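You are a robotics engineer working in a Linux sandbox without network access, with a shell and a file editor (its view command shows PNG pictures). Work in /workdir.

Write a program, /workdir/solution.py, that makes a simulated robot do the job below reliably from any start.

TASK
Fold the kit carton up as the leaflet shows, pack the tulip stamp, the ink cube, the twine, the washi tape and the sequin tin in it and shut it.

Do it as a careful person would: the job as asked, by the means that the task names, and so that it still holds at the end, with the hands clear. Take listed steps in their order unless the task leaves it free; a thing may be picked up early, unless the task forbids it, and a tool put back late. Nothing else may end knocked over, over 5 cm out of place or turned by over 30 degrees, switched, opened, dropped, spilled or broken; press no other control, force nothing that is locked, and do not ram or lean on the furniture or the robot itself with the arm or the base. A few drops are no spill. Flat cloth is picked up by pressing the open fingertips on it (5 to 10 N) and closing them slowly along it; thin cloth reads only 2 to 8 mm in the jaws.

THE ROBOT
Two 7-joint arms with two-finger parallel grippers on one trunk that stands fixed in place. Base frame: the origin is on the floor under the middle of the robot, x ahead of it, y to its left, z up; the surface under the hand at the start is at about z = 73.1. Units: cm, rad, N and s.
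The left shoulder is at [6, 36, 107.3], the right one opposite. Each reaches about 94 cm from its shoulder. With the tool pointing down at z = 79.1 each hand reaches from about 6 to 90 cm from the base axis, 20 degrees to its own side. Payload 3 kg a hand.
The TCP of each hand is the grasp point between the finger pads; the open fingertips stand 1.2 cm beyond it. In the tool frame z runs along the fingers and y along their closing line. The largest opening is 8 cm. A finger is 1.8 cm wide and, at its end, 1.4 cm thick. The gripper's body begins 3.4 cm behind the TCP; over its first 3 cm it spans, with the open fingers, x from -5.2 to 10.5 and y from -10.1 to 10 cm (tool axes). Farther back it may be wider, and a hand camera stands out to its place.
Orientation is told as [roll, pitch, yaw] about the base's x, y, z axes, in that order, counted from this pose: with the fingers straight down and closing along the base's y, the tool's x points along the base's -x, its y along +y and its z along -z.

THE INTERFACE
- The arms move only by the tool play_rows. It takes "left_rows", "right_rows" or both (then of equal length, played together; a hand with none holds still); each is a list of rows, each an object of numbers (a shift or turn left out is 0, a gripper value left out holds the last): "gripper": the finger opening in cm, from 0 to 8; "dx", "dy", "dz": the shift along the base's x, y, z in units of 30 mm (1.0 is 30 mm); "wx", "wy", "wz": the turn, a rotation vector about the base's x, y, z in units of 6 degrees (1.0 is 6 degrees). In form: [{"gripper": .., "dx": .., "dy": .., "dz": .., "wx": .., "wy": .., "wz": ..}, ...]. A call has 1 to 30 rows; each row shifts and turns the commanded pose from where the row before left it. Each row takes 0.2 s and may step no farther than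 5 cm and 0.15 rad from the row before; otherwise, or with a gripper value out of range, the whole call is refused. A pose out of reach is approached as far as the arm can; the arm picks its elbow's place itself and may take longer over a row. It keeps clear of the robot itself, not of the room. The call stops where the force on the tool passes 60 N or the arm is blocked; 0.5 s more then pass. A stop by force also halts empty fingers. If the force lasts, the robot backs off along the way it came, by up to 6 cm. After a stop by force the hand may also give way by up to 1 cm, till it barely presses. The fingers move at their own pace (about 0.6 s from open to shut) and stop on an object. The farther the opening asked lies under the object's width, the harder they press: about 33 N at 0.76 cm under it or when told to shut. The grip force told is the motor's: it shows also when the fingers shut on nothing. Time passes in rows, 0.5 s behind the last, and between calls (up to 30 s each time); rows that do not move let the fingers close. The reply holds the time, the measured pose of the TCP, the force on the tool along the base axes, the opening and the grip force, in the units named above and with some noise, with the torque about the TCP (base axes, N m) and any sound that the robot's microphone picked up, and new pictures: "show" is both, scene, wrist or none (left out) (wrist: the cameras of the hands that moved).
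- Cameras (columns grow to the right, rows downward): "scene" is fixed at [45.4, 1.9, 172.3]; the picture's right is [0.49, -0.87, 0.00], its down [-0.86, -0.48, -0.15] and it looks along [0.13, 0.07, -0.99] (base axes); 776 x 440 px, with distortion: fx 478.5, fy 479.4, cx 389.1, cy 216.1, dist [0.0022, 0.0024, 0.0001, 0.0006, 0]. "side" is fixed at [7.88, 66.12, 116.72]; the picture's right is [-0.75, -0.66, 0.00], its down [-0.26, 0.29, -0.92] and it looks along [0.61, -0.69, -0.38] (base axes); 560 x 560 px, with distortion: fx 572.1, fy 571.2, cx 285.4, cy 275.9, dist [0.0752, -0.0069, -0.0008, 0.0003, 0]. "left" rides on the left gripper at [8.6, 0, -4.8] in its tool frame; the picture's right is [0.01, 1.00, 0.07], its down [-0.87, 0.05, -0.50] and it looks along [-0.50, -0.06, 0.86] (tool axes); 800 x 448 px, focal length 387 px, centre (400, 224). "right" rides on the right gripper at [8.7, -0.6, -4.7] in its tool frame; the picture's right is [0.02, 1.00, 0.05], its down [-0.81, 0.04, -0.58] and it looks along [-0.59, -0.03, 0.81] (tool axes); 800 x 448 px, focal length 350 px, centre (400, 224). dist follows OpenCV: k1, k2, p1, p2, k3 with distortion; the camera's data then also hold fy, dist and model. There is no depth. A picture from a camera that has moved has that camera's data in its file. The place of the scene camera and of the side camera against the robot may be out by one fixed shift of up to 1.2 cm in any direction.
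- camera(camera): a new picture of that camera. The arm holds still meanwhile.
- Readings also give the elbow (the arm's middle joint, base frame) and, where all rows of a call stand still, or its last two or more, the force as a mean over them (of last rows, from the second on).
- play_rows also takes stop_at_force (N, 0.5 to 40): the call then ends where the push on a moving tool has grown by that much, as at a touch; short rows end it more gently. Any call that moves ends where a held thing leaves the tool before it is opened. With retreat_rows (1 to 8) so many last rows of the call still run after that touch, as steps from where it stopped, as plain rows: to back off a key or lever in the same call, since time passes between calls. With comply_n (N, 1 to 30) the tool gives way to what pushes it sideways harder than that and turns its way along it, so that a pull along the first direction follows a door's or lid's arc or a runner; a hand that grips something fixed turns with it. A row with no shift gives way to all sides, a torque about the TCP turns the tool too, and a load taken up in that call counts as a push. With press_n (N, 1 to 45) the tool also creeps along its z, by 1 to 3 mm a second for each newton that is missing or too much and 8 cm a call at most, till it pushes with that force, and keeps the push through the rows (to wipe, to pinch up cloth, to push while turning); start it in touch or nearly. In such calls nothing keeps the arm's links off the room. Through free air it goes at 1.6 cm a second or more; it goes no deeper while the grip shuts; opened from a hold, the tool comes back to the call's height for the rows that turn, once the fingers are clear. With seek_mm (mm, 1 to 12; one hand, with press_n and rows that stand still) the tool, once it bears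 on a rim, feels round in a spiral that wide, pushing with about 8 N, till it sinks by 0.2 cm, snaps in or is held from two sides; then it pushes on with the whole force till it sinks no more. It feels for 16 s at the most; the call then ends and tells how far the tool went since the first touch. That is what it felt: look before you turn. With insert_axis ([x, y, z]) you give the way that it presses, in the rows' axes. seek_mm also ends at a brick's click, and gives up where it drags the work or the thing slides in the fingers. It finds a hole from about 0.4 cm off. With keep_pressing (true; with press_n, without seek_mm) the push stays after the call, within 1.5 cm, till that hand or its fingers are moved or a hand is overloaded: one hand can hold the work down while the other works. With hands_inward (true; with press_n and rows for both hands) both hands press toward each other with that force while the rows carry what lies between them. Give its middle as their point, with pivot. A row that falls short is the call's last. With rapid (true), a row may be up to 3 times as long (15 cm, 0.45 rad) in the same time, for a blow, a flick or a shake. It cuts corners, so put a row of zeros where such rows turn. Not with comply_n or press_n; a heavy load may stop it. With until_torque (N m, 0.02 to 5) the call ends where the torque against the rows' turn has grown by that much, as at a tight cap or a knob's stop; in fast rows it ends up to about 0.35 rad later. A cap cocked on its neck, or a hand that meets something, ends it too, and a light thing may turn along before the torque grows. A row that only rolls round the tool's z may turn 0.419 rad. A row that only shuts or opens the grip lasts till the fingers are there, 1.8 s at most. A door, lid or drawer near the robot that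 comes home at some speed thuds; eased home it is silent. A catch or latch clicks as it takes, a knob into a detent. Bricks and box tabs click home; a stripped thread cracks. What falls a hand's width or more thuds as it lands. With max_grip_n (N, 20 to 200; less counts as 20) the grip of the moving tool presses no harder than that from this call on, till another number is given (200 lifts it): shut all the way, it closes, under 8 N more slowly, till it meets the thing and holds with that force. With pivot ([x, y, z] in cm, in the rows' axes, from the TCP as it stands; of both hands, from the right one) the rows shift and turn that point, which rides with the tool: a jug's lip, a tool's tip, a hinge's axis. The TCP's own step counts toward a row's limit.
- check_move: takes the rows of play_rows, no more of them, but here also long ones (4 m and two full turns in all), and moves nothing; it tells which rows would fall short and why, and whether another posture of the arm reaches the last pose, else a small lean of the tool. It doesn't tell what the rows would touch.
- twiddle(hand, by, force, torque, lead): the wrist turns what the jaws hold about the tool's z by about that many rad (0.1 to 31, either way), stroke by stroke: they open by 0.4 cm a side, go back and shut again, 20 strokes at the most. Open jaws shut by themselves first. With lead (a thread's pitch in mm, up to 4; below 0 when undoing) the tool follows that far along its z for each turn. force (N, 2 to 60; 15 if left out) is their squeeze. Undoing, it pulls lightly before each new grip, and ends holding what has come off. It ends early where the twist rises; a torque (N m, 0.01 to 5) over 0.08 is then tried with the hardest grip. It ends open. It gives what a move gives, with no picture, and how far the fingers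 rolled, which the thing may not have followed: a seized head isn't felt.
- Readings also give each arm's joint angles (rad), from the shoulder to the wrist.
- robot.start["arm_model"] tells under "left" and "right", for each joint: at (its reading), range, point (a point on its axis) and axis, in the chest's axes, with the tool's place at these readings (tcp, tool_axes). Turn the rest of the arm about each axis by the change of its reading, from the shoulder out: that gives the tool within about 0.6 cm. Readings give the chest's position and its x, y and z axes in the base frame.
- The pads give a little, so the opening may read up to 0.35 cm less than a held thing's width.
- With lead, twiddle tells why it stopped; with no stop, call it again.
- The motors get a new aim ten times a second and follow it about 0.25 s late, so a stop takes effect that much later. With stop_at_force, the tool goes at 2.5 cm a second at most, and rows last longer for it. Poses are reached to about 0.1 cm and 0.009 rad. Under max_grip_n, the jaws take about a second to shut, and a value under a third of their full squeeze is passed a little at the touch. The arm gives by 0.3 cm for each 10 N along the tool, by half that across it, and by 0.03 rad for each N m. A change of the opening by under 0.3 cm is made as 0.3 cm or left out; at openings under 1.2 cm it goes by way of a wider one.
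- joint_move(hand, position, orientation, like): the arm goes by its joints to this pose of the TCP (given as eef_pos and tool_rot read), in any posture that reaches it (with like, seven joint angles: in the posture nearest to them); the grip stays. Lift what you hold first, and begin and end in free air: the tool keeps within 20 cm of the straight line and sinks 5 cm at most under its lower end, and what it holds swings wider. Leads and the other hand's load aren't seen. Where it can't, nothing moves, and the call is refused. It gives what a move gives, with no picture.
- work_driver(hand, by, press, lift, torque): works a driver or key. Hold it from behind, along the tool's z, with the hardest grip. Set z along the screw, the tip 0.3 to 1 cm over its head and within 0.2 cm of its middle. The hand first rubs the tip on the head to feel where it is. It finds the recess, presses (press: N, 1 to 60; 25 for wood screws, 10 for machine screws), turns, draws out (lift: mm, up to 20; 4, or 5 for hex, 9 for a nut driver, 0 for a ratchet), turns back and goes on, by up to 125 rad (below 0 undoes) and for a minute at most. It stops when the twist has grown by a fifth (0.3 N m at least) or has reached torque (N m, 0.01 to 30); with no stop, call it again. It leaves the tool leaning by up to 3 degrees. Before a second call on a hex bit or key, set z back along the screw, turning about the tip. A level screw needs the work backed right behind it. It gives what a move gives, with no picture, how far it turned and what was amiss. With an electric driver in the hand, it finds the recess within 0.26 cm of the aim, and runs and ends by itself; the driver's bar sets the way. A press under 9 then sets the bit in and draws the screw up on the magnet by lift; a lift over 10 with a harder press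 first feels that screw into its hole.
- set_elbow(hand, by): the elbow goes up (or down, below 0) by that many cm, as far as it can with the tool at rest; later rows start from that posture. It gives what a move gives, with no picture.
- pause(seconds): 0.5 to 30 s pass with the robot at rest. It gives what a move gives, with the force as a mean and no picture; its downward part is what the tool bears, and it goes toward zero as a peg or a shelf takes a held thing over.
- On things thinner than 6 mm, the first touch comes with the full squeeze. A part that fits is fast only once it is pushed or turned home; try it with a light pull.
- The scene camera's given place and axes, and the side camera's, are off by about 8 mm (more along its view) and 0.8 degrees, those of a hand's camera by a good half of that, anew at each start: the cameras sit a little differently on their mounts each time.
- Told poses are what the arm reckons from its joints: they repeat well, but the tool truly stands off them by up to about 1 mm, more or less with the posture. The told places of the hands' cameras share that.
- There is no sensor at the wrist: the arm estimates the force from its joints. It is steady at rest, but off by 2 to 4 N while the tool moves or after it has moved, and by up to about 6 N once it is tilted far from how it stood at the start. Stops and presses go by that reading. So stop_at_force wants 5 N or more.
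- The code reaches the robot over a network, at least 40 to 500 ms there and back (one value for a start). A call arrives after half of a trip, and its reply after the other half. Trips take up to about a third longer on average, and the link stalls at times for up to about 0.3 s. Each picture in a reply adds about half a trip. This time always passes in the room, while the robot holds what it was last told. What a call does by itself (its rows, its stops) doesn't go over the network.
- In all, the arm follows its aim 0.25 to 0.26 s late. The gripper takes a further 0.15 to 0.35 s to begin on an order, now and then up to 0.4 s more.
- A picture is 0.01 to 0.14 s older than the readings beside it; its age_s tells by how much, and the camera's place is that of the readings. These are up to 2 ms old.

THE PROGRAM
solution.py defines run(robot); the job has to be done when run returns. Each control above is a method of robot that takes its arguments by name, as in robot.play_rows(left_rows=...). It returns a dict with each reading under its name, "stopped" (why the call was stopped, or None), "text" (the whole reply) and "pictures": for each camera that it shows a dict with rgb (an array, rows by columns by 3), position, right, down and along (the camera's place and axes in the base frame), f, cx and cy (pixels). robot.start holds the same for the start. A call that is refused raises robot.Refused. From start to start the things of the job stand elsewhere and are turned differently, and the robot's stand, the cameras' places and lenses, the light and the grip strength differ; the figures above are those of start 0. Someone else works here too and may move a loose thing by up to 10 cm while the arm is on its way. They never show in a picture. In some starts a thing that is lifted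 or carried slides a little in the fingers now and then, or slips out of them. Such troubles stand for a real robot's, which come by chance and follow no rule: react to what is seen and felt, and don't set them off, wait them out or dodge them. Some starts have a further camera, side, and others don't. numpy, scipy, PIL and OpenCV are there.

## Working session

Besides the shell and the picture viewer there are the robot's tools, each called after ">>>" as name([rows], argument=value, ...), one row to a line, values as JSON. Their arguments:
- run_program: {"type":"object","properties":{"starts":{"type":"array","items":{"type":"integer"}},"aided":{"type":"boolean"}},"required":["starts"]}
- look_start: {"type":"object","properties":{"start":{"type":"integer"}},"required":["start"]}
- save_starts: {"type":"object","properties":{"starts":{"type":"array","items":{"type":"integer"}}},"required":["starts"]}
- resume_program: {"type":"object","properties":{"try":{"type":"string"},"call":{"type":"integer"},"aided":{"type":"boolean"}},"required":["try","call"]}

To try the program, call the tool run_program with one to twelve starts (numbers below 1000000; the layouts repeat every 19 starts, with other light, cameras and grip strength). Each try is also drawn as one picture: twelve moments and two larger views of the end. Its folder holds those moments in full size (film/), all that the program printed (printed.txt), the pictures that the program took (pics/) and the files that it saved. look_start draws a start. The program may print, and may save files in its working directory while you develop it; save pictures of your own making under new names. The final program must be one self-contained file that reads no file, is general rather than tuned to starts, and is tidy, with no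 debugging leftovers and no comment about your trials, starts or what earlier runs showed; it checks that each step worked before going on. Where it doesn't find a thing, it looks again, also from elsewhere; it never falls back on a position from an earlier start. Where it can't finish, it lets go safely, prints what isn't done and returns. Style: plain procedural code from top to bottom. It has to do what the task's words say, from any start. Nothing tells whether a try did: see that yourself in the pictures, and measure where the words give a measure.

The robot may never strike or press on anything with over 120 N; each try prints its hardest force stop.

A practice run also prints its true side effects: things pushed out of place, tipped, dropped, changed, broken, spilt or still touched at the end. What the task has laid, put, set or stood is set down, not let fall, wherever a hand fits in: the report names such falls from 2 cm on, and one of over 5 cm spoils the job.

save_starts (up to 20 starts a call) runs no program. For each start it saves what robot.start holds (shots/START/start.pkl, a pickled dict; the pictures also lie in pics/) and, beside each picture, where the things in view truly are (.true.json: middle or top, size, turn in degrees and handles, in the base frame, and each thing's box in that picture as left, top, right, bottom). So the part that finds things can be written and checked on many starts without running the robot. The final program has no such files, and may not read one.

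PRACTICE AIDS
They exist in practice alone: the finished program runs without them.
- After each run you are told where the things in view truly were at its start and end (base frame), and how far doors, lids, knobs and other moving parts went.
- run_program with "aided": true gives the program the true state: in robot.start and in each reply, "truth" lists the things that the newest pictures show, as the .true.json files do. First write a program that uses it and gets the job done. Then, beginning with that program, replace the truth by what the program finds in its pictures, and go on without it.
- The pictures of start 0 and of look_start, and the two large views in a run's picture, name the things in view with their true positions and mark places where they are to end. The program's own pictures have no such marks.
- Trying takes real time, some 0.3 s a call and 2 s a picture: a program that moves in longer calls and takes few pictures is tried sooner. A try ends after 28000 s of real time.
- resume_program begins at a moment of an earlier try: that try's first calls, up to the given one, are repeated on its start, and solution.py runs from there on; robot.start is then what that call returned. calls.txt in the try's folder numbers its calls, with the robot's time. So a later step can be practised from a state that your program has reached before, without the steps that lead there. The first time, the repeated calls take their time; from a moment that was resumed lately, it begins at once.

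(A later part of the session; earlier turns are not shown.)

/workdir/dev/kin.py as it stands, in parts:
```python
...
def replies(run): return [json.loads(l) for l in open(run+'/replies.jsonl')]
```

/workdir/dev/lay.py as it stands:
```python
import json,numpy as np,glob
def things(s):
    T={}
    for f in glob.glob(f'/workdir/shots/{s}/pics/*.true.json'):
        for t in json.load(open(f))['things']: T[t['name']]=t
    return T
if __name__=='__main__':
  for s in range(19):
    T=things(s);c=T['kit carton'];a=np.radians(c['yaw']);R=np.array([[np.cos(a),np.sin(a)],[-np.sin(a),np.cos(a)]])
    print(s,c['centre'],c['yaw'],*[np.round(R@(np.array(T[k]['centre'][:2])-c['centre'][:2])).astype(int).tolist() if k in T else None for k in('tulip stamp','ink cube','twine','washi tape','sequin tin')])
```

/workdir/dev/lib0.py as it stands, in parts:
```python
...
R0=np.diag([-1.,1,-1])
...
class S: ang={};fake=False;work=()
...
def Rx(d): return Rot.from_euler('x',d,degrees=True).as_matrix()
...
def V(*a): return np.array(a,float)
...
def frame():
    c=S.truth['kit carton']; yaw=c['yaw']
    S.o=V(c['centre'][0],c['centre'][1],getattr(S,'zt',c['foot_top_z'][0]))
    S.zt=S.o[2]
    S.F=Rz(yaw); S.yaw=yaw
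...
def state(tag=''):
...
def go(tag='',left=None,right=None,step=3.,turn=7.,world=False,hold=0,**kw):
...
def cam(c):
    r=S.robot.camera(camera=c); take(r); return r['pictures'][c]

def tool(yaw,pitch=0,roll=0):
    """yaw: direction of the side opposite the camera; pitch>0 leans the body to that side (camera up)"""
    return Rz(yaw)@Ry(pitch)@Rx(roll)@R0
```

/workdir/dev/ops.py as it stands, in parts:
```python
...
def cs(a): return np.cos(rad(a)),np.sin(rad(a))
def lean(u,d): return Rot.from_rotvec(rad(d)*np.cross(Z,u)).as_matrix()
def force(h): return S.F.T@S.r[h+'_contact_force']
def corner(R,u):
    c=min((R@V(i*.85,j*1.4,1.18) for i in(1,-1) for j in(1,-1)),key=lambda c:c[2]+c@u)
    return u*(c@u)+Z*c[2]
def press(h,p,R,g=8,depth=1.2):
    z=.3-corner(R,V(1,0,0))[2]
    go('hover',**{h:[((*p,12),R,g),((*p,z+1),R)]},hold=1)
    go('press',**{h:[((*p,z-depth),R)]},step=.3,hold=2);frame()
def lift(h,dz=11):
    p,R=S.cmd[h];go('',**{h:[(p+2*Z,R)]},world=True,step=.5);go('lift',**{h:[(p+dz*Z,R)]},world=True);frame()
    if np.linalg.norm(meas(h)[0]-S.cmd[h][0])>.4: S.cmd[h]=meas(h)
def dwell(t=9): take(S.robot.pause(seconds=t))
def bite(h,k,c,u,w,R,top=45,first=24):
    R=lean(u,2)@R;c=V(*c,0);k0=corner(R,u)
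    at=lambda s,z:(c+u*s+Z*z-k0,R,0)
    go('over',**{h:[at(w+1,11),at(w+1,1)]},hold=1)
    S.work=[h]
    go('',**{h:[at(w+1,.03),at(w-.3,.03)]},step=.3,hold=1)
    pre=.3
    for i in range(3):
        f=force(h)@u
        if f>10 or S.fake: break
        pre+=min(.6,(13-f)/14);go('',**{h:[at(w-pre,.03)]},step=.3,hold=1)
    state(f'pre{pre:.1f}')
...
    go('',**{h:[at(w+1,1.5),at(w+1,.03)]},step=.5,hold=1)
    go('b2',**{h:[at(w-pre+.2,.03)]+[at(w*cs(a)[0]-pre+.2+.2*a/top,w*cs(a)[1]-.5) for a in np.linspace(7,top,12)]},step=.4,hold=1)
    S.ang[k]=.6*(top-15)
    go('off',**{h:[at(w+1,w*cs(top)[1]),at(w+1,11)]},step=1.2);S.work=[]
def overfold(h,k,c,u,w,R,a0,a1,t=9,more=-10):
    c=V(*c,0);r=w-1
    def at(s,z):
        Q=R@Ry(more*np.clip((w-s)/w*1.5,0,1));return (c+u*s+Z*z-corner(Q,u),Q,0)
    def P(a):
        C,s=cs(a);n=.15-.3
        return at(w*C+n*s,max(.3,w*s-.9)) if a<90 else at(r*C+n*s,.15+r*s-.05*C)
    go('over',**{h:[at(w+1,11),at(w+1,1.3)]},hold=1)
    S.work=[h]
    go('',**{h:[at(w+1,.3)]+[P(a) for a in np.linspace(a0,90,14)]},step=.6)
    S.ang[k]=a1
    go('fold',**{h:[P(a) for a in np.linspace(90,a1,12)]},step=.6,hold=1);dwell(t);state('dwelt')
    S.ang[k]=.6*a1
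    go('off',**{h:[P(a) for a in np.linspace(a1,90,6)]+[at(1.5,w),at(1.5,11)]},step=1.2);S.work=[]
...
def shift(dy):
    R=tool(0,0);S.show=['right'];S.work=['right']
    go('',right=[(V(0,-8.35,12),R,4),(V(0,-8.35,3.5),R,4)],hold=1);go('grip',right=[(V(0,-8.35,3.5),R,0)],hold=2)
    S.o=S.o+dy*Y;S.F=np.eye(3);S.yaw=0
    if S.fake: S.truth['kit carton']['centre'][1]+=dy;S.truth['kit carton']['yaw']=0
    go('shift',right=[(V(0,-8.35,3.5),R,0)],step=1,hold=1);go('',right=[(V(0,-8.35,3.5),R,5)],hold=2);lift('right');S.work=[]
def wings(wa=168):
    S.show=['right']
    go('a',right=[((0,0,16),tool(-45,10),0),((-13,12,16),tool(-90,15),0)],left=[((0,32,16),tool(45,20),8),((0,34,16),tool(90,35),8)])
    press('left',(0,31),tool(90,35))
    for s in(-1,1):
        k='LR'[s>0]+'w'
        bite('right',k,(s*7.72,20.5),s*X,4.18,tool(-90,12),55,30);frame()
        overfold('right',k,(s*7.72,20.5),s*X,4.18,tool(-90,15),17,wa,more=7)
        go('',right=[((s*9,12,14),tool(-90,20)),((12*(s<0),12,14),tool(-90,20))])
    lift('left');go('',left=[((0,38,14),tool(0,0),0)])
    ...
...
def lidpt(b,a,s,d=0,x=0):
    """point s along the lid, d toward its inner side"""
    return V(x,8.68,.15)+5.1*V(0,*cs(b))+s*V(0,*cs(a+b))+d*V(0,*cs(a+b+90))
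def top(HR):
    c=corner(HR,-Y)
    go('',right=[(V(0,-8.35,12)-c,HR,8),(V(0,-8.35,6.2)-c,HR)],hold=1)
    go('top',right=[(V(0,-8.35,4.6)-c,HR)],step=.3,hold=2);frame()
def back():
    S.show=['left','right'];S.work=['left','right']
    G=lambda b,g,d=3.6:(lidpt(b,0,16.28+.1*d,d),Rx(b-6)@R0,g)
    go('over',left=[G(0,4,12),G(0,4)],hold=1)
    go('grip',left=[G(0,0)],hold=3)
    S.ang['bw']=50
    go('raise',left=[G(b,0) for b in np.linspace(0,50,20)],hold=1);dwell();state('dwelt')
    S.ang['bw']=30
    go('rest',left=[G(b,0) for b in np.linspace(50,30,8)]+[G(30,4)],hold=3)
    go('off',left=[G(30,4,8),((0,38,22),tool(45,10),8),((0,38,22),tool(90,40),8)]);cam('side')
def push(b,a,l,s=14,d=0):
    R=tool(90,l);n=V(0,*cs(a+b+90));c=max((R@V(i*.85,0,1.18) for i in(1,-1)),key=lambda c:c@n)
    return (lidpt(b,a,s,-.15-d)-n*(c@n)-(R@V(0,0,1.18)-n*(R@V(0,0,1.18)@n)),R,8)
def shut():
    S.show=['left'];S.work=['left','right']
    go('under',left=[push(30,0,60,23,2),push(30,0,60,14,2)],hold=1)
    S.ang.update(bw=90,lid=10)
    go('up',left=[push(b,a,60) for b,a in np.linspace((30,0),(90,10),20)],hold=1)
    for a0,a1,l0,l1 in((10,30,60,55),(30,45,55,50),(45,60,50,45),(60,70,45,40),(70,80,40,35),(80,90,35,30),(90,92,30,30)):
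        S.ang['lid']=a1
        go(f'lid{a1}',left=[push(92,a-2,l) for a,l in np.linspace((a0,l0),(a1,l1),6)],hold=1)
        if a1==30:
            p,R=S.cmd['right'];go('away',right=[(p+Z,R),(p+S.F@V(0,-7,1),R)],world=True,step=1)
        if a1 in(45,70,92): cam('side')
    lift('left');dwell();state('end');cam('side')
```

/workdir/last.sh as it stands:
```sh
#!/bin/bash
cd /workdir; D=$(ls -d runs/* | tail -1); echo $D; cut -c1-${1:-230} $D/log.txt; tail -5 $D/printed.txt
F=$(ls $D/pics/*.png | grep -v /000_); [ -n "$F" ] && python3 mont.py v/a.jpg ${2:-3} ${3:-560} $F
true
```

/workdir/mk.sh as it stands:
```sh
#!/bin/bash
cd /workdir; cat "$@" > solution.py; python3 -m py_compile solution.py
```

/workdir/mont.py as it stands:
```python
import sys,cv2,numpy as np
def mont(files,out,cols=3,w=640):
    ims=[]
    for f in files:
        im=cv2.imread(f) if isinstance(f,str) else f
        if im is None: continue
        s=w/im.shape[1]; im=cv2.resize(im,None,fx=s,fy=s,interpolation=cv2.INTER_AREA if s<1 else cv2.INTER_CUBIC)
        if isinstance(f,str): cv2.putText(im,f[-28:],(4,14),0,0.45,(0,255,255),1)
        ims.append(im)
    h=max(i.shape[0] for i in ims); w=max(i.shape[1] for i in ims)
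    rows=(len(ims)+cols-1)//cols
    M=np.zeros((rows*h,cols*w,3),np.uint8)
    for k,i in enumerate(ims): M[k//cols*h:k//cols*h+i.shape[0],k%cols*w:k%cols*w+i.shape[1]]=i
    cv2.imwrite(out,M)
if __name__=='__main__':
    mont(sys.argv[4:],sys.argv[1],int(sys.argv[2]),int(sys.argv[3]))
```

```bash
cd /workdir && python3 - <<'E'
s=open('dev/ops.py').read()
a=s.index('def bite(');b=s.index('def overfold')
s=s[:a]+'''def bite(h,k,c,u,w,R,top=45,first=24):
    R=lean(u,2)@R;c=V(*c,0);k0=corner(R,u)
    at=lambda s,z:(c+u*s+Z*z-k0,R,0)
    go('over',**{h:[at(w+1,11),at(w+1,1)]},hold=1)
    S.work=[h]
    def load(pre,need):
        go('',**{h:[at(w+1,.03),at(w-pre,.03)]},step=.3,hold=1)
        for i in range(3):
            f=force(h)@u
            if f>need or S.fake: break
            pre+=min(.6,(need+3-f)/14);go('',**{h:[at(w-pre,.03)]},step=.3,hold=1)
        state(f'pre{pre:.1f}');return pre
    pre=load(.3,8)
    go('b1',**{h:[at(w*cs(a)[0]-pre,w*cs(a)[1]) for a in np.linspace(3,first,8)]},hold=1)
    go('',**{h:[at(w+1,1.5),at(w+1,.03)]},step=.5,hold=1)
    pre=load(pre-.3,5)
    go('b2',**{h:[at(w*cs(a)[0]-pre+.1*a/top,w*cs(a)[1]-.4) for a in np.linspace(7,top,12)]},step=.4,hold=1)
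    S.ang[k]=.6*(top-15)
    go('off',**{h:[at(w+1,w*cs(top)[1]),at(w+1,11)]},step=1.2);S.work=[];frame()
'''+s[b:]
a=s.index('def wings(');b=s.index('def lidpt')
s=s[:a]+'''def lidparts(wa=166,fa=168):
    S.show=['left'];HR=tool(90,-18)
    go('a',right=[((0,5,16),tool(45,-10),8),((0,12,16),HR,8)],left=[((-8,32,16),tool(45,10),0),((-14,32,16),tool(90,20),0)])
    press('right',(0,15.5),HR,depth=1.5)
    for s in(-1,1):
        k='LR'[s>0]+'w'
        bite('left',k,(s*7.72,26),s*X,4.18,tool(90,20),50,27)
        overfold('left',k,(s*7.72,26),s*X,4.18,tool(90,22),17,wa,more=3)
        go('',left=[((s*9,37,14),tool(90,20)),((12,37,14),tool(90,20))])
    go('',left=[((0,38,14),tool(0,0),0)])
    bite('left','fl',(0,30.06),Y,4.19,tool(0,5),50,27)
    lift('right');top(HR)
    overfold('left','fl',(0,30.06),Y,4.19,tool(0,5),17,fa,more=0)
    go('',left=[((0,36,14),tool(0,0))]);frame();cam('side')
'''+s[b:]
a=s.index('def back(');b=s.index('def push(')
s=s[:a]+'''def back():
    S.show=['left','right'];S.work=['left','right']
    def G(b,f,g,d=3.6,pull=0): return (lidpt(b,0,16.28+pull+d*cs(f)[0],d*cs(f)[1]),Rx(b+f-90)@R0,g)
    go('over',left=[G(0,92,4,12),G(0,92,4)],hold=1)
    go('grip',left=[G(0,92,0)],hold=3)
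    S.ang['bw']=62
    go('raise',left=[G(b,f,0,pull=.15) for b,f in np.linspace((0,92),(62,80),20)],hold=1);dwell();state('dwelt')
    S.ang['bw']=33
    go('rest',left=[G(b,f,0,pull=.1) for b,f in np.linspace((62,80),(36,104),8)]+[G(36,104,5)],hold=3)
    go('off',left=[G(36,104,5,8),((0,38,26),tool(45,10),8),((0,38,22),tool(90,40),8)]);cam('side');state('side')
'''+s[b:]
s=s.replace("right=[(p+Z,R),(p+S.F@V(0,-7,1),R)]","right=[(p+2*Z,R),(p+S.F@V(0,-7,2),R),(p+S.F@V(0,-12,14),R)]")
open('dev/ops.py','w').write(s)
E
cat > dev/e8.py <<'E'
def main(robot):
    S.ang.update({k:90 for k in 'Ls Rs Lfe Rfe Lbe Rbe fw wt iw'.split()})
    if S.fake: shift(-10)
    lidparts();back();shut()
E
./mk.sh dev/lib0.py dev/ops.py dev/e8.py; python3 dev/fake.py 13 | sed "s/card(-0.3, 'rtip', 'fw')//"
```

```text
fold card(-0.3, 'rtip', 'Lw')
fold card(-0.3, 'rtip', 'Rw')
top 
over 
fold 
off 
over 
```

>>> resume_program(try="032_start32", call=119, aided=true)

```text
start 32: the program ran to its end; ended at 664 s after 78 calls; force stops 0; side effects: none; picture: runs/034_start32/film.png
truly, at the start (base frame, cm): kit carton middle [57.2, -1.3, 73.4], turned -9.0 degrees; tulip stamp middle [81.4, 0.3, 74.3], turned 153.0 degrees; kit carton inside top [57.3, -1.1, 73.6], turned -9.0 degrees; ink cube middle [78.8, 13.1, 74.2], turned -39.0 degrees; twine middle [71.6, -18.4, 74.3], turned -81.0 degrees; washi tape middle [80.9, -32.5, 74.1], turned 16.0 degrees; sequin tin middle [77.4, -5.0, 74.2], turned -159.0 degrees; model window wall middle [62.9, -45.0, 79.6], turned -15.0 degrees; model tulip middle [51.6, -47.4, 76.9], turned -105.0 degrees; kit carton back wall middle [58.9, 9.8, 73.4], turned to -0.0 degrees (shut 90.0, open 0.0); kit carton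 inner wall middle [54.7, -18.0, 73.4], turned to 0.0 degrees (shut 90.0, open 0.0); kit carton lid middle [60.6, 20.4, 73.4], turned to 0.0 degrees (shut 90.0, open 0.0); kit carton wall top middle [55.1, -15.2, 73.4], turned to -0.0 degrees (shut 90.0, open 0.0); kit carton left lid wing middle [51.0, 22.2, 73.4], turned to 0.0 degrees (shut 90.0, open 0.0); kit carton left back ear middle [48.4, 11.4, 73.4], turned to 0.0 degrees (shut 90.0, open 0.0); kit carton right lid wing middle [70.2, 19.3, 73.4], turned to 0.0 degrees (shut 90.0, open 0.0)
truly, at the end (base frame, cm): kit carton middle [58.1, -11.3, 73.4], turned 0.0 degrees; tulip stamp middle [81.4, 0.3, 74.3], turned 153.0 degrees; kit carton inside top [58.1, -11.1, 73.6], turned 0.0 degrees; ink cube middle [78.8, 13.1, 74.2], turned -39.0 degrees; twine middle [71.7, -18.4, 74.3], turned -81.0 degrees; washi tape middle [80.9, -32.5, 74.1], turned 16.0 degrees; sequin tin middle [77.4, -5.0, 74.2], turned -159.0 degrees; kit carton wall top middle [58.1, -19.6, 78.6], turned to 81.7 degrees (shut 90.0, open 0.0); kit carton inner wall middle [58.1, -19.3, 76.1], turned to 97.4 degrees (shut 90.0, open 0.0); kit carton front wall middle [58.1, -20.0, 76.0], turned to 89.5 degrees (shut 90.0, open 0.0); kit carton right front ear middle [63.3, -19.6, 76.0], turned to 89.6 degrees (shut 90.0, open 0.0); kit carton right side middle [66.2, -11.3, 76.0], turned to 89.3 degrees (shut 90.0, open 0.0); kit carton left side middle [49.9, -11.3, 76.0], turned to 89.2 degrees (shut 90.0, open 0.0); model window wall middle [62.9, -45.0, 79.6], turned -15.0 degrees; kit carton right back ear middle [63.4, -3.0, 76.0], turned to 90.1 degrees (shut 90.0, open 0.0); kit carton left back ear middle [52.7, -2.9, 76.0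], turned to 89.5 degrees (shut 90.0, open 0.0)
truly, parts that move: kit carton back wall turns from 90 (shut) to 0 (open) degrees: -0 at the start, -0.1 to 19.7 on the way, 19.7 at the end; kit carton inner wall turns from 90 (shut) to 0 (open) degrees: 0 at the start, 0 to 97.5 on the way, 97.4 at the end; kit carton lid turns from 90 (shut) to 0 (open) degrees: 0 at the start, -1.8 to 13.7 on the way, -1.8 at the end; kit carton wall top turns from 90 (shut) to 0 (open) degrees: -0 at the start, -0 to 81.7 on the way, 81.7 at the end; kit carton left lid wing turns from 90 (shut) to 0 (open) degrees: 0 at the start, 0 to 149.3 on the way, 88.8 at the end; kit carton left back ear turns from 90 (shut) to 0 (open) degrees: 0 at the start, 0 to 89.6 on the way, 89.5 at the end; kit carton right lid wing turns from 90 (shut) to 0 (open) degrees: 0 at the start, 0 to 149.2 on the way, 88.9 at the end; kit carton lid flap turns from 90 (shut) to 0 (open) degrees: 0 at the start, 0 to 168.1 on the way, 147.1 at the end
```

```bash
cd /workdir && ./last.sh 260 3 520| sed -E 's/ (Lfe|Rfe|wt|iw|fw|Ls|Rs)=[0-9]+//g; s/ [LR]be=(89|90)//g' | grep -v '^over\|^hover'
```

```text
runs/034_start32
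a t419 n2 L[-14.01,32.07,15.97] F[-1,-1,1] g0.0 C[0.0,0.0,0.1] y0 t0
press t424 n4 L[-14.06,32.06,16.0] F[-1,-1,1] g0.0 C[0.2,0.1,0.1] y0 t0
pre0.5 t432 n7 L[-13.17,26.12,1.46] F[-10,2,8] g0.0 C[0.0,0.0,0.1] y0 t0
b1 t434 n8 L[-12.72,26.08,2.99] F[-8,3,-3] g0.0 C[0.1,0.0,0.1] y-1 t0 lid=2 Lw=15
pre0.7 t442 n12 L[-12.98,26.05,1.48] F[-9,1,6] g0.0 C[0.1,0.0,0.1] y-1 t0
b2 t446 n13 L[-11.7,26.13,4.06] F[-12,3,4] g0.0 C[0.1,0.0,0.1] y-1 t0 Lw=39
off t449 n14 L[-14.5,26.03,12.29] F[0,-1,1] g0.0 C[0.1,0.0,0.1] y-1 t0 Lw=15
fold t459 n17 L[-6.19,26.03,3.08] F[-8,1,19] g0.0 C[0.0,0.0,0.1] y0 t0 Lw=148
dwelt t469 n18 L[-6.16,26.02,3.03] F[-8,1,18] g0.0 C[0.0,0.0,0.1] y0 t0 Lw=149
off t473 n19 L[-10.7,26.06,12.5] F[-1,1,0] g0.0 C[0.0,0.0,0.1] y0 t0 Lw=89
pre0.9 t484 n23 L[12.71,26.23,1.49] F[9,2,1] g0.0 C[-0.1,-0.0,0.1] y1 t0 Lw=89
b1 t486 n24 L[12.2,26.24,3.28] F[9,4,-2] g0.0 C[-0.0,0.1,0.1] y1 t0 Lw=89 Rw=25
pre1.0 t494 n27 L[12.56,26.01,1.51] F[8,0,2] g0.0 C[-0.0,0.1,0.1] y1 t0 Lw=89 Rw=8
b2 t498 n28 L[11.07,25.98,4.2] F[6,2,1] g0.0 C[-0.0,0.1,0.1] y1 t0 Lw=89 Rw=51
off t501 n29 L[14.23,25.9,12.27] F[-1,-1,1] g0.0 C[-0.0,0.1,0.1] y1 t0 Lw=89 Rw=23
fold t511 n32 L[6.04,25.89,3.17] F[-3,-1,16] g0.0 C[0.0,0.0,0.1] y0 t0 Lw=89 Rw=148
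dwelt t521 n33 L[6.04,25.88,3.12] F[-2,-1,15] g0.0 C[0.0,0.0,0.1] y0 t0 Lw=89 Rw=149
off t525 n34 L[10.52,25.89,12.42] F[-1,0,0] g0.0 C[0.0,0.0,0.1] y0 t0 Lw=89 Rw=89
pre0.3 t536 n38 L[-0.06,35.63,1.3] F[-2,10,3] g0.0 C[-0.1,0.0,0.1] y0 t0 Lw=89 Rw=89
b1 t539 n39 L[-0.06,35.17,3.07] F[0,10,1] g0.0 C[-0.1,-0.1,0.1] y0 t0 Lw=89 Rw=89 fl=24
pre0.3 t545 n42 L[-0.14,35.56,1.31] F[-2,7,4] g0.0 C[-0.1,-0.1,0.1] y0 t0 Lw=89 Rw=89 fl=7
b2 t548 n43 L[-0.11,34.1,4.09] F[-1,7,3] g0.0 C[-0.1,-0.1,0.1] y0 t0 Lw=89 Rw=89 fl=50
off t552 n44 L[-0.1,36.56,12.14] F[0,0,0] g0.0 C[-0.1,-0.1,0.1] y0 t0 Lw=89 Rw=89 fl=22
lift t555 n46 L[-0.01,36.65,12.12] F[0,-1,0] g0.0 C[-0.2,0.0,0.1] y0 t0 Lw=89 Rw=89 fl=22
top t561 n48 L[0.17,36.67,12.15] F[0,-1,0] g0.0 C[0.1,0.0,0.1] y0 t0 fl=22
fold t571 n51 L[-0.07,28.24,2.18] F[0,2,3] g0.0 C[0.1,-0.1,0.1] y0 t0 Lw=89 Rw=89 fl=167
dwelt t581 n52 L[-0.11,28.24,2.14] F[0,1,3] g0.0 C[0.1,0.0,0.1] y0 t0 Lw=89 Rw=89 fl=168
off t586 n53 L[-0.05,32.83,12.26] F[-1,1,0] g0.0 C[0.1,0.0,0.1] y0 t0 Rw=89 fl=101
grip t593 n57 L[-0.13,29.87,3.79] F[-1,3,1] g0.27 R[-0.12,-9.38,6.39] F[-3,1,22] g8.0 C[0.0,0.0,0.1] y0 t0 Lw=89 Rw=89 fl=92
raise t598 n58 L[-0.12,15.77,21.36] F[3,4,0] g0.27 R[-0.08,-9.42,6.39] F[-2,0,21] g8.0 C[0.0,0.0,0.2] y1 t1 lid=14 Lw=89 Rw=89 fl=77
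dwelt t608 n59 L[-0.1,15.77,21.37] F[3,3,0] g0.27 R[-0.08,-9.41,6.39] F[-2,0,21] g8.0 C[0.0,0.0,0.2] y0 t0 lid=12 Lw=89 Rw=89 fl=77
rest t612 n60 L[-0.12,23.03,15.03] F[1,2,1] g4.96 R[-0.08,-9.38,6.39] F[-2,1,21] g8.0 C[0.0,0.0,0.1] y0 t0 lid=-2 Lw=89 Rw=89 fl=101
off t617 n61 L[-0.08,37.94,21.95] F[0,-2,2] g7.96 R[-0.07,-9.38,6.39] F[-2,0,21] g8.0 C[0.0,0.0,0.1] y0 t0 fl=101
side t617 n62 L[-0.08,37.94,21.95] F[0,-2,2] g7.96 R[-0.07,-9.38,6.39] F[-2,0,21] g8.0 C[0.0,0.0,0.1] y0 t0 fl=101
under t620 n63 L[-0.06,27.63,7.68] F[0,2,3] g7.96 C[0.1,-0.2,0.1] y0 t0 lid=-2 Lw=89 Rw=89 fl=147
up t625 n64 L[-0.16,7.54,19.63] F[0,0,1] g7.96 C[0.1,-0.2,0.1] y0 t0 bw=20
lid30 t628 n65 L[-0.14,2.5,18.12] F[-1,0,1] g7.96 C[0.1,-0.2,0.1] y0 t0 bw=20
away t633 n66 L[-0.1,2.5,18.1] F[0,0,2] g7.96 C[-0.1,-0.1,0.1] y0 t0 bw=20
lid45 t636 n67 L[-0.11,-0.44,16.03] F[-1,0,0] g7.96 C[-0.1,-0.1,0.1] y0 t0
lid60 t639 n69 L[-0.13,-2.68,13.32] F[0,0,0] g7.96 C[-0.1,-0.1,0.1] y0 t0 bw=20
lid70 t642 n70 L[-0.09,-3.86,11.31] F[-1,0,2] g7.96 C[-0.1,-0.1,0.1] y0 t0 bw=20
lid80 t645 n72 L[-0.17,-4.65,9.11] F[0,0,1] g7.96 C[-0.1,-0.1,0.1] y0 t0 bw=20
lid90 t647 n73 L[-0.15,-4.99,6.81] F[-1,0,0] g7.96 C[-0.1,-0.1,0.1] y0 t0 bw=20
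lid92 t650 n74 L[-0.15,-5.0,6.38] F[-1,1,1] g7.96 C[-0.1,-0.1,0.1] y0 t0 bw=20
lift t654 n77 L[-0.17,-5.01,17.32] F[-1,0,1] g7.96 C[-0.1,-0.1,0.1] y0 t0
end t664 n78 L[-0.04,-4.92,17.35] F[-1,0,0] g7.96 C[0.0,0.0,0.1] y0 t0
```

```bash
cd /workdir && python3 - <<'E'
import json
R=[json.loads(l) for l in open('runs/034_start32/replies.jsonl')]
for r in R:
  if 57<=r['n']<=64: print(r['n'],[(t['name'][11:],t.get('now'),t.get('pivot')) for t in r['truth'] if t['name'][11:] in('lid','back wall','lid flap')])
E
python3 mont.py v/a.jpg 3 520 $(ls runs/034_start32/pics/*side.png | head -3)
```

```text
57 [('lid flap', 92.4, [58.0, 18.8, 73.4]), ('lid', 0.0, [58.1, 2.5, 73.4])]
58 [('lid flap', 76.6, [58.0, 7.5, 92.4]), ('lid', 13.7, [58.1, 0.6, 77.6])]
59 [('lid flap', 76.9, [58.0, 7.5, 92.4]), ('lid', 11.8, [58.1, 0.5, 77.7])]
60 [('lid flap', 100.9, [58.0, 18.0, 79.5]), ('lid', -1.5, [58.1, 2.3, 75.0])]
61 [('lid flap', 100.9, [58.0, 18.0, 79.5])]
63 [('lid flap', 147.1, [58.1, 18.0, 78.7]), ('lid', -1.8, [58.2, 2.1, 74.8])]
64 [('back wall', 19.7, [58.2, -2.8, 73.4])]
```

View /workdir/v/a.jpg

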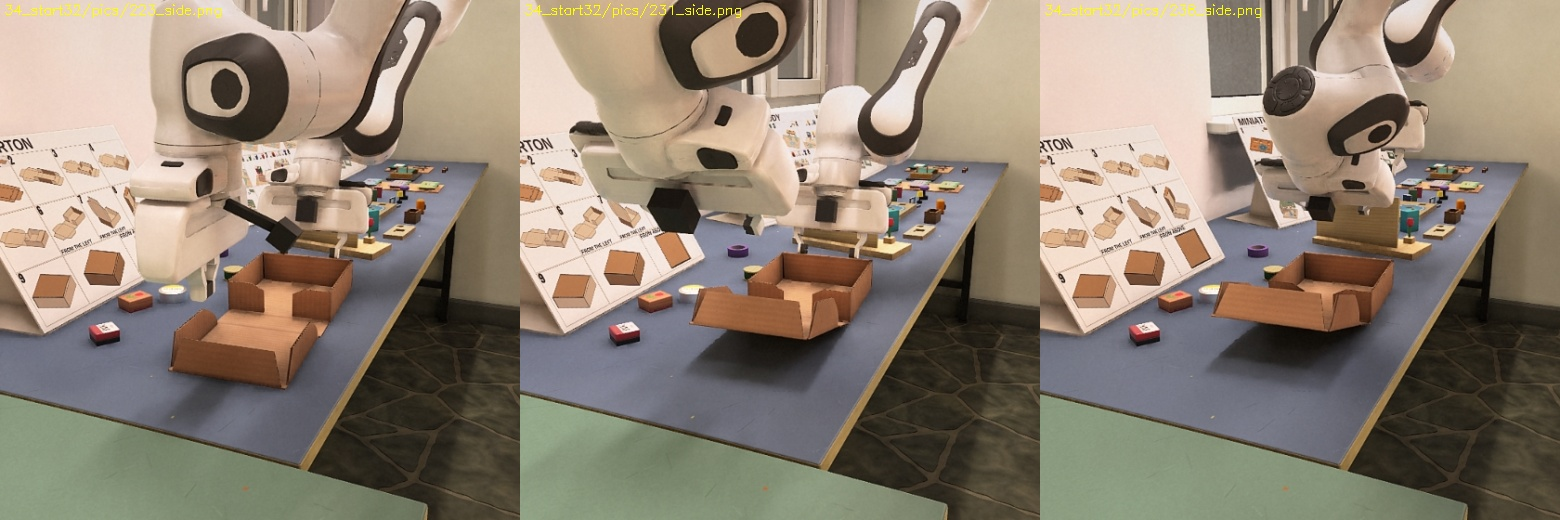

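```bash
cd /workdir && python3 - <<'E'
s=open('dev/ops.py').read()
a=s.index('def lidparts(');b=s.index('def lidpt')
s=s[:a]+'''def lidparts(wa=166,fa=168):
    S.show=['left'];HR=tool(90,-18)
    go('a',right=[((0,5,16),tool(45,-10),8),((0,12,16),HR,8)],left=[((0,38,16),tool(0,5),0)])
    press('right',(0,16.3),HR,depth=1.5)
    bite('left','fl',(0,30.06),Y,4.19,tool(0,5),50,27)
    go('',left=[((12,37,14),tool(90,20))])
    for s in(1,-1):
        bite('left','LR'[s>0]+'w',(s*7.72,26.3),s*X,4.18,tool(90,20),50,27)
        go('',left=[((s*12,35,14),tool(90,20)),((-12,35,14),tool(90,20))])
    lift('right',4);press('right',(0,13.6),HR)
    for s in(-1,1):
        overfold('left','LR'[s>0]+'w',(s*7.72,25.5),s*X,4.18,tool(90,18),17,wa,more=3)
        go('',left=[((s*9,35,14),tool(90,20)),((12,35,14),tool(90,20))])
    go('',left=[((0,38,14),tool(0,0),0)])
    lift('right');top(HR)
    overfold('left','fl',(0,30.06),Y,4.19,tool(0,5),17,fa,more=0)
    go('',left=[((0,38,14),tool(0,0))]);frame();state('parts')
'''+s[b:]
a=s.index('def back(');b=s.index('def push(')
s=s[:a]+'''def back():
    S.show=['left','right'];S.work=['left','right']
    p,R=S.cmd['right'];q,Q,_=push(12,0,62)
    go('near',left=[((0,38,14),tool(90,20),8),(q+9*Y,Q,8)])
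    go('tip',right=[(p-S.F@V(0,1.6,0),R)],world=True,step=.3,hold=1);cam('side');state('side')
    go('under',left=[(q,Q,8)],step=2)
    go('untip',right=[(p,R)],world=True,step=.3,hold=1)
    S.ang.update(bw=90,lid=10)
    go('up',left=[push(b,a,62) for b,a in np.linspace((12,0),(90,13),20)],hold=1);dwell();state('dwelt');cam('side');state('side')
    S.ang.update(bw=40,lid=0)
    go('down',left=[push(b,a,62) for b,a in np.linspace((90,13),(18,0),16)]+[push(18,0,62,24)],hold=1);cam('side');state('side');frame()
'''+s[b:]
s=s.replace("push(30,0,60,23,2),push(30,0,60,14,2)","push(18,0,62,24),push(18,0,62)").replace("((30,0),(90,10),20)","((18,0),(90,10),20)")
open('dev/ops.py','w').write(s)
E
./mk.sh dev/lib0.py dev/ops.py dev/e8.py; python3 dev/fake.py 13 | sed "s/card(-0.3, 'rtip', 'fw')//"
```

```text
top 
over 
fold 
off 
parts 
```

>>> resume_program(try="032_start32", call=119, aided=true)

```text
start 32: the program ran to its end; ended at 688 s after 87 calls; force stops 0; side effects: ms rack was pushed out of place; kit box lid is still touched; picture: runs/035_start32/film.png
truly, at the start (base frame, cm): kit carton middle [57.2, -1.3, 73.4], turned -9.0 degrees; tulip stamp middle [81.4, 0.3, 74.3], turned 153.0 degrees; kit carton inside top [57.3, -1.1, 73.6], turned -9.0 degrees; ink cube middle [78.8, 13.1, 74.2], turned -39.0 degrees; twine middle [71.6, -18.4, 74.3], turned -81.0 degrees; washi tape middle [80.9, -32.5, 74.1], turned 16.0 degrees; sequin tin middle [77.4, -5.0, 74.2], turned -159.0 degrees; model window wall middle [62.9, -45.0, 79.6], turned -15.0 degrees; model tulip middle [51.6, -47.4, 76.9], turned -105.0 degrees; kit carton back wall middle [58.9, 9.8, 73.4], turned to -0.0 degrees (shut 90.0, open 0.0); kit carton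 inner wall middle [54.7, -18.0, 73.4], turned to 0.0 degrees (shut 90.0, open 0.0); kit carton lid middle [60.6, 20.4, 73.4], turned to 0.0 degrees (shut 90.0, open 0.0); kit carton wall top middle [55.1, -15.2, 73.4], turned to -0.0 degrees (shut 90.0, open 0.0); kit carton left lid wing middle [51.0, 22.2, 73.4], turned to 0.0 degrees (shut 90.0, open 0.0); kit carton left back ear middle [48.4, 11.4, 73.4], turned to 0.0 degrees (shut 90.0, open 0.0); kit carton right lid wing middle [70.2, 19.3, 73.4], turned to 0.0 degrees (shut 90.0, open 0.0)
truly, at the end (base frame, cm): kit carton middle [57.2, -38.0, 73.4], turned -4.0 degrees; tulip stamp middle [81.4, 0.3, 74.3], turned 153.0 degrees; ink cube middle [78.8, 13.1, 74.2], turned -39.0 degrees; twine middle [71.7, -18.4, 74.3], turned -81.0 degrees; washi tape middle [80.9, -32.5, 74.1], turned 16.0 degrees; sequin tin middle [77.4, -5.0, 74.2], turned -159.0 degrees; kit carton lid flap middle [58.5, -19.7, 92.0], turned to 99.6 degrees (shut 90.0, open 0.0); kit carton lid middle [58.4, -21.9, 84.3], turned to 11.0 degrees (shut 90.0, open 0.0); kit carton left lid wing middle [50.8, -22.8, 85.6], turned to 96.3 degrees (shut 90.0, open 0.0); kit carton right lid wing middle [65.7, -23.9, 85.6], turned to 95.7 degrees (shut 90.0, open 0.0); kit carton right back ear middle [63.1, -30.1, 76.0], turned to 89.8 degrees (shut 90.0, open 0.0); kit carton left back ear middle [52.5, -29.3, 76.0], turned to 89.3 degrees (shut 90.0, open 0.0); kit carton back wall middle [57.9, -27.7, 75.4], turned to 48.3 degrees (shut 90.0, open 0.0); kit carton right side middle [65.3, -38.6, 76.0], turned to 89.2 degrees (shut 90.0, open 0.0); kit carton left side middle [49.0, -37.4, 76.0], turned to 89.2 degrees (shut 90.0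, open 0.0); kit carton wall top middle [56.5, -46.4, 78.6], turned to 83.0 degrees (shut 90.0, open 0.0)
truly, parts that move: kit carton back wall turns from 90 (shut) to 0 (open) degrees: -0 at the start, -0.1 to 59.6 on the way, 48.3 at the end; kit carton inner wall turns from 90 (shut) to 0 (open) degrees: 0 at the start, 0 to 97.5 on the way, 96.2 at the end; kit carton lid turns from 90 (shut) to 0 (open) degrees: 0 at the start, -0.9 to 29.4 on the way, 11 at the end; kit carton wall top turns from 90 (shut) to 0 (open) degrees: -0 at the start, -0 to 83 on the way, 83 at the end; kit carton left lid wing turns from 90 (shut) to 0 (open) degrees: 0 at the start, 0 to 161.3 on the way, 96.3 at the end; kit carton left back ear turns from 90 (shut) to 0 (open) degrees: 0 at the start, 0 to 89.7 on the way, 89.3 at the end; kit carton right lid wing turns from 90 (shut) to 0 (open) degrees: 0 at the start, 0 to 160.3 on the way, 95.7 at the end; kit carton lid flap turns from 90 (shut) to 0 (open) degrees: 0 at the start, 0 to 165.5 on the way, 99.6 at the end
```

```bash
cd /workdir && ./last.sh 260 4 420| sed -E 's/ (Lfe|Rfe|wt|iw|fw|Ls|Rs)=[0-9]+//g; s/ [LR]be=(89|90)//g' | grep -v '^over\|^hover\|^fold\|^pre\|^lift'
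```

```text
runs/035_start32
a t419 n2 L[0.02,38.02,15.95] F[-1,-2,1] g0.0 C[0.0,0.0,0.1] y0 t0
b1 t434 n8 L[0.02,35.13,3.13] F[0,11,1] g0.0 C[0.1,0.0,0.1] y0 t0 fl=26
b2 t444 n12 L[-0.05,34.03,4.09] F[-2,4,2] g0.0 C[0.1,0.0,0.1] y0 t0 fl=52
off t448 n13 L[-0.07,36.79,12.15] F[0,-1,0] g0.0 C[0.1,0.0,0.1] y0 t0 fl=24
b1 t462 n18 L[12.5,26.56,3.25] F[8,2,-1] g0.0 C[0.1,0.1,0.1] y1 t0 Rw=26 fl=24
b2 t472 n22 L[11.32,26.4,4.26] F[5,0,2] g0.0 C[0.2,0.1,0.1] y1 t0 Rw=53 fl=24
off t475 n23 L[14.35,26.3,12.25] F[-1,0,0] g0.0 C[0.2,0.1,0.1] y1 t0 Rw=24 fl=24
b1 t489 n28 L[-12.43,26.41,3.04] F[-6,3,-2] g0.0 C[-0.0,-0.1,0.1] y-1 t0 Lw=20 Rw=24 fl=23
b2 t499 n32 L[-11.5,26.35,4.03] F[-10,2,2] g0.0 C[-0.1,-0.2,0.1] y-2 t0 Lw=41 Rw=24 fl=23
off t502 n33 L[-14.39,26.29,12.28] F[0,0,1] g0.0 C[-0.1,-0.2,0.1] y-2 t0 Lw=17 Rw=24 fl=23
dwelt t534 n42 L[-5.83,25.45,2.58] F[1,1,6] g0.0 C[0.2,0.0,0.1] y-1 t0 Lw=161 Rw=24 fl=23
off t537 n43 L[-10.63,25.43,12.32] F[1,0,0] g0.0 C[0.2,0.0,0.1] y-1 t0 Lw=96 Rw=24 fl=23
dwelt t562 n48 L[6.15,25.54,2.68] F[2,2,5] g0.0 C[0.3,0.1,0.1] y1 t0 Lw=96 Rw=160 fl=23
off t566 n49 L[10.62,25.4,12.5] F[0,-1,0] g0.0 C[0.3,0.1,0.1] y1 t0 Lw=96 Rw=96 fl=23
top t581 n55 L[-0.03,37.91,14.12] F[-1,0,1] g0.0 C[0.1,0.0,0.1] y0 t0 fl=23
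dwelt t601 n59 L[0.0,28.2,2.32] F[-1,-2,4] g0.0 C[0.1,0.0,0.1] y0 t0 Lw=96 Rw=96 fl=166
off t605 n60 L[-0.06,32.94,12.38] F[-1,0,0] g0.0 C[0.1,0.0,0.1] y0 t0 Rw=96 fl=99
parts t606 n61 L[-0.14,37.92,14.19] F[-1,0,0] g0.0 C[0.0,0.0,0.1] y0 t0 fl=99
near t612 n62 L[-0.01,37.49,3.76] F[0,0,1] g7.96 R[-0.16,-9.38,6.39] F[-2,-1,23] g8.0 C[0.0,0.0,0.1] y0 t0 Rw=96 fl=99
tip t615 n63 L[0.03,37.42,3.81] F[0,1,1] g7.96 R[-0.13,-11.02,6.22] F[-1,-1,18] g8.0 C[0.0,-0.4,2.7] y0 t17 lid=-1 fl=99
side t615 n64 L[0.03,37.42,3.81] F[0,1,1] g7.96 R[-0.13,-11.02,6.22] F[-1,-1,18] g8.0 C[0.0,-0.4,2.7] y0 t17 lid=-1 fl=99
under t618 n65 L[0.01,28.55,3.89] F[0,1,1] g7.96 R[-0.12,-11.02,6.21] F[-2,-1,19] g8.0 C[0.0,-0.4,2.8] y0 t18 lid=-1 Lw=96 Rw=96 fl=99
untip t620 n66 L[0.04,28.56,3.85] F[0,1,1] g7.96 R[-0.1,-9.45,6.37] F[-2,-1,22] g8.0 C[0.0,0.0,0.4] y0 t2 lid=6 Lw=96 Rw=96 fl=99
up t626 n67 L[0.0,6.79,19.69] F[0,1,2] g7.96 R[-0.07,-9.43,6.37] F[-1,1,21] g8.0 C[0.1,0.0,0.3] y0 t1 lid=12 Lw=96 Rw=96 fl=99
dwelt t636 n68 L[0.01,6.82,19.69] F[0,1,2] g7.96 R[-0.05,-9.43,6.37] F[0,1,21] g8.0 C[0.1,0.0,0.3] y0 t1 lid=12 Lw=96 Rw=96 fl=99
side t636 n69 L[0.01,6.82,19.69] F[0,1,2] g7.96 R[-0.05,-9.43,6.37] F[0,1,21] g8.0 C[0.1,0.0,0.3] y0 t1 lid=12 Lw=96 Rw=96 fl=99
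down t642 n70 L[0.05,37.59,8.85] F[0,0,2] g7.96 R[-0.07,-9.36,6.39] F[0,2,21] g8.0 C[0.1,0.0,0.1] y0 t0 fl=99
side t642 n71 L[0.05,37.59,8.85] F[0,0,2] g7.96 R[-0.07,-9.36,6.39] F[0,2,21] g8.0 C[0.1,0.0,0.1] y0 t0 fl=99
under t645 n72 L[0.04,28.02,5.79] F[1,0,1] g7.96 C[0.0,0.0,0.1] y0 t0 Lw=96 Rw=96 fl=99
up t650 n73 L[0.03,7.61,19.83] F[0,1,1] g7.96 C[0.0,0.0,0.2] y0 t0 lid=9 Lw=96 Rw=96 fl=99
lid30 t652 n74 L[0.0,2.6,18.23] F[1,0,1] g7.96 C[0.0,0.0,0.3] y0 t1 lid=29 Lw=96 Rw=96 fl=99
away t658 n75 L[0.02,2.57,18.21] F[1,1,0] g7.96 C[0.0,-18.9,0.1] y-1 t0 lid=12 Lw=96 Rw=96 fl=99
lid45 t660 n76 L[0.06,-0.42,16.08] F[0,0,2] g7.96 C[0.0,-18.9,0.1] y-1 t0 bw=55 lid=12 Lw=96 Rw=96 fl=99
lid60 t663 n78 L[0.04,-2.75,13.47] F[0,2,1] g7.96 C[0.0,-18.9,0.1] y-1 t0 bw=58 lid=12 Lw=96 Rw=96 fl=99
lid70 t665 n79 L[0.04,-3.89,11.43] F[0,0,0] g7.96 C[0.1,-18.9,0.1] y-1 t0 bw=60 lid=12 Lw=96 Rw=96 fl=99
lid80 t668 n81 L[0.08,-4.61,9.21] F[1,0,2] g7.96 C[-1.1,-23.0,0.1] y-4 t0 bw=48 lid=13 Lw=96 Rw=96 fl=114
lid90 t671 n82 L[0.07,-5.01,6.93] F[1,0,1] g7.96 C[-1.3,-26.7,0.1] y-4 t0 bw=39 lid=10 Lw=96 Rw=96 fl=119
lid92 t673 n83 L[0.09,-4.98,6.59] F[0,1,3] g7.96 C[-1.3,-26.7,0.1] y-4 t0 bw=39 lid=10 Lw=96 Rw=96 fl=122
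end t687 n87 L[-0.25,21.66,17.43] F[-1,-1,2] g7.96 C[0.0,0.0,0.1] y0 t0 bw=48 lid=11 Lw=96 Rw=96 fl=100
```

```bash
cd /workdir && python3 - <<'E'
s=open('dev/ops.py').read()
a=s.index('def shut(')
s=s[:a]+'''def shut():
    S.show=['left','right'];S.work=['left','right'];HR=tool(90,-35)
    lift('right',4);c=V(0,-9.2,5.1)-HR@V(0,0,1.18)
    go('',right=[(c+3*Z,HR,8),(c+.8*Z,HR)],hold=1);go('edge',right=[(c-.6*Z,HR)],step=.3,hold=1);frame()
    go('under',left=[push(18,0,62,24),push(18,0,62)],hold=1)
    S.ang.update(bw=90,lid=10)
    go('up',left=[push(b,a,60) for b,a in np.linspace((18,0),(90,10),20)],hold=1)
    for a0,a1,l0,l1 in((10,30,60,55),(30,45,55,52),(45,60,52,50),(60,70,50,47),(70,80,47,42),(80,90,42,35),(90,92,35,35),(92,94,35,35)):
        S.ang['lid']=a1
        go(f'lid{a1}',left=[push(92,a-2,l) for a,l in np.linspace((a0,l0),(a1,l1),6)],hold=1)
    for z in(.5,1,2,4): go('rel',left=[(push(90,90,35)[0]+z*Z,tool(90,35))],step=.5,hold=2)
    go('',left=[((0,25,20),tool(90,35))]);lift('right');dwell(20);cam('side');state('end')
'''
open('dev/ops.py','w').write(s)
E
cat > dev/e8.py <<'E'
def main(robot):
    S.ang.update({k:90 for k in 'Ls Rs Lfe Rfe Lbe Rbe fw wt iw Lw Rw fl'.split()})
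    if S.fake: shift(-10)
    shut()
E
./mk.sh dev/lib0.py dev/ops.py dev/e8.py; python3 dev/fake.py 13
python3 - <<'E'
import sys;sys.path.insert(0,'/workdir/dev')
from lay import *
for s in range(19):
    T=things(s);print(s,*[(k,T[k]['centre'],T[k]['size'],T[k]['yaw']) for k in('wall rack','model window wall') if k in T])
E
```

```text
lid90 arms(1.2, 'cam', 'bbox')
lid92 arms(0.7, 'cam', 'bbox')
lid94 arms(0.3, 'cam', 'bbox')
rel arms(1.7, 'cam', 'bbox')
0 ('model window wall', [72.2, -33.1, 79.4], [19.9, 0.6, 11.5], -4.0)
1 ('model window wall', [72.6, -43.1, 78.2], [19.8, 0.6, 11.4], 26.0)
2
3 ('wall rack', [60.9, -44.3, 73.7], [9.5, 23.8, 2.6], -100.0) ('model window wall', [63.6, -42.4, 78.6], [19.6, 0.6, 11.3], -10.0)
4 ('model window wall', [56.4, -45.1, 78.4], [20.2, 0.6, 11.6], 44.0)
5 ('wall rack', [52.1, -45.3, 73.6], [9.9, 24.7, 2.7], -99.0) ('model window wall', [54.9, -43.2, 78.7], [20.4, 0.6, 11.7], -9.0)
6 ('model window wall', [50.3, -41.0, 79.6], [20.1, 0.6, 11.6], 12.0)
7
8
9 ('model window wall', [61.0, -42.1, 79.1], [20.2, 0.6, 11.7], -12.0)
10 ('model window wall', [62.4, -42.5, 80.0], [19.7, 0.6, 11.4], 9.0)
11 ('model window wall', [67.7, -42.4, 79.2], [19.3, 0.6, 11.1], -19.0)
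12 ('model window wall', [55.3, -47.5, 79.7], [19.6, 0.6, 11.3], 16.0)
13
14 ('model window wall', [70.3, -32.4, 79.2], [20.4, 0.6, 11.7], -9.0)
15 ('wall rack', [64.4, -36.7, 74.2], [9.7, 24.3, 2.6], -94.0) ('model window wall', [67.0, -34.5, 79.1], [20.0, 0.6, 11.5], -4.0)
16 ('model window wall', [65.7, -30.7, 78.8], [20.5, 0.6, 11.8], 34.0)
17 ('model window wall', [73.0, -40.3, 79.7], [19.4, 0.6, 11.2], -12.0)
18 ('model window wall', [51.3, -33.3, 79.0], [20.1, 0.6, 11.6], 48.0)
```

>>> resume_program(try="035_start32", call=190, aided=true)

```text
start 32: the program ran to its end; ended at 715 s after 23 calls; force stops 0; side effects: none; picture: runs/036_start32/film.png
truly, at the start (base frame, cm): kit carton middle [57.2, -1.3, 73.4], turned -9.0 degrees; tulip stamp middle [81.4, 0.3, 74.3], turned 153.0 degrees; kit carton inside top [57.3, -1.1, 73.6], turned -9.0 degrees; ink cube middle [78.8, 13.1, 74.2], turned -39.0 degrees; twine middle [71.6, -18.4, 74.3], turned -81.0 degrees; washi tape middle [80.9, -32.5, 74.1], turned 16.0 degrees; sequin tin middle [77.4, -5.0, 74.2], turned -159.0 degrees; model window wall middle [62.9, -45.0, 79.6], turned -15.0 degrees; model tulip middle [51.6, -47.4, 76.9], turned -105.0 degrees; kit carton back wall middle [58.9, 9.8, 73.4], turned to -0.0 degrees (shut 90.0, open 0.0); kit carton inner wall middle [54.7, -18.0, 73.4], turned to 0.0 degrees (shut 90.0, open 0.0); kit carton lid middle [60.6, 20.4, 73.4], turned to 0.0 degrees (shut 90.0, open 0.0); kit carton wall top middle [55.1, -15.2, 73.4], turned to -0.0 degrees (shut 90.0, open 0.0); kit carton left lid wing middle [51.0, 22.2, 73.4], turned to 0.0 degrees (shut 90.0, open 0.0); kit carton left back ear middle [48.4, 11.4, 73.4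], turned to 0.0 degrees (shut 90.0, open 0.0); kit carton right lid wing middle [70.2, 19.3, 73.4], turned to 0.0 degrees (shut 90.0, open 0.0)
truly, at the end (base frame, cm): kit carton middle [58.4, -11.3, 73.4], turned 0.0 degrees; tulip stamp middle [81.4, 0.3, 74.3], turned 153.0 degrees; kit carton inside top [58.4, -11.1, 73.6], turned 0.0 degrees; ink cube middle [78.8, 13.1, 74.2], turned -39.0 degrees; twine middle [71.7, -18.4, 74.3], turned -81.0 degrees; washi tape middle [80.9, -32.5, 74.1], turned 16.0 degrees; sequin tin middle [77.4, -5.0, 74.2], turned -159.0 degrees; kit carton wall top middle [58.4, -19.6, 78.6], turned to 83.0 degrees (shut 90.0, open 0.0); kit carton inner wall middle [58.4, -19.3, 76.1], turned to 96.2 degrees (shut 90.0, open 0.0); kit carton front wall middle [58.4, -20.0, 76.0], turned to 89.5 degrees (shut 90.0, open 0.0); kit carton lid flap middle [58.4, -6.5, 92.0], turned to 98.9 degrees (shut 90.0, open 0.0); kit carton lid middle [58.4, -2.1, 85.2], turned to 55.9 degrees (shut 90.0, open 0.0); kit carton left side middle [50.2, -11.3, 76.0], turned to 89.5 degrees (shut 90.0, open 0.0); kit carton right side middle [66.5, -11.3, 76.0], turned to 89.5 degrees (shut 90.0, open 0.0); kit carton left lid wing middle [50.9, -4.0, 84.9], turned to 96.2 degrees (shut 90.0, open 0.0); kit carton right lid wing middle [65.9, -4.0, 84.9], turned to 95.6 degrees (shut 90.0, open 0.0)
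truly, parts that move: kit carton back wall turns from 90 (shut) to 0 (open) degrees: -0 at the start, -0.1 to -0 on the way, -0 at the end; kit carton inner wall turns from 90 (shut) to 0 (open) degrees: 0 at the start, 0 to 97.5 on the way, 96.2 at the end; kit carton lid turns from 90 (shut) to 0 (open) degrees: 0 at the start, -0.9 to 92.1 on the way, 55.9 at the end; kit carton wall top turns from 90 (shut) to 0 (open) degrees: -0 at the start, -0 to 83 on the way, 83 at the end; kit carton left lid wing turns from 90 (shut) to 0 (open) degrees: 0 at the start, 0 to 161.3 on the way, 96.2 at the end; kit carton left back ear turns from 90 (shut) to 0 (open) degrees: 0 at the start, 0 to 89.7 on the way, 88.4 at the end; kit carton right lid wing turns from 90 (shut) to 0 (open) degrees: 0 at the start, 0 to 160.3 on the way, 95.6 at the end; kit carton lid flap turns from 90 (shut) to 0 (open) degrees: 0 at the start, 0 to 165.5 on the way, 98.9 at the end
```

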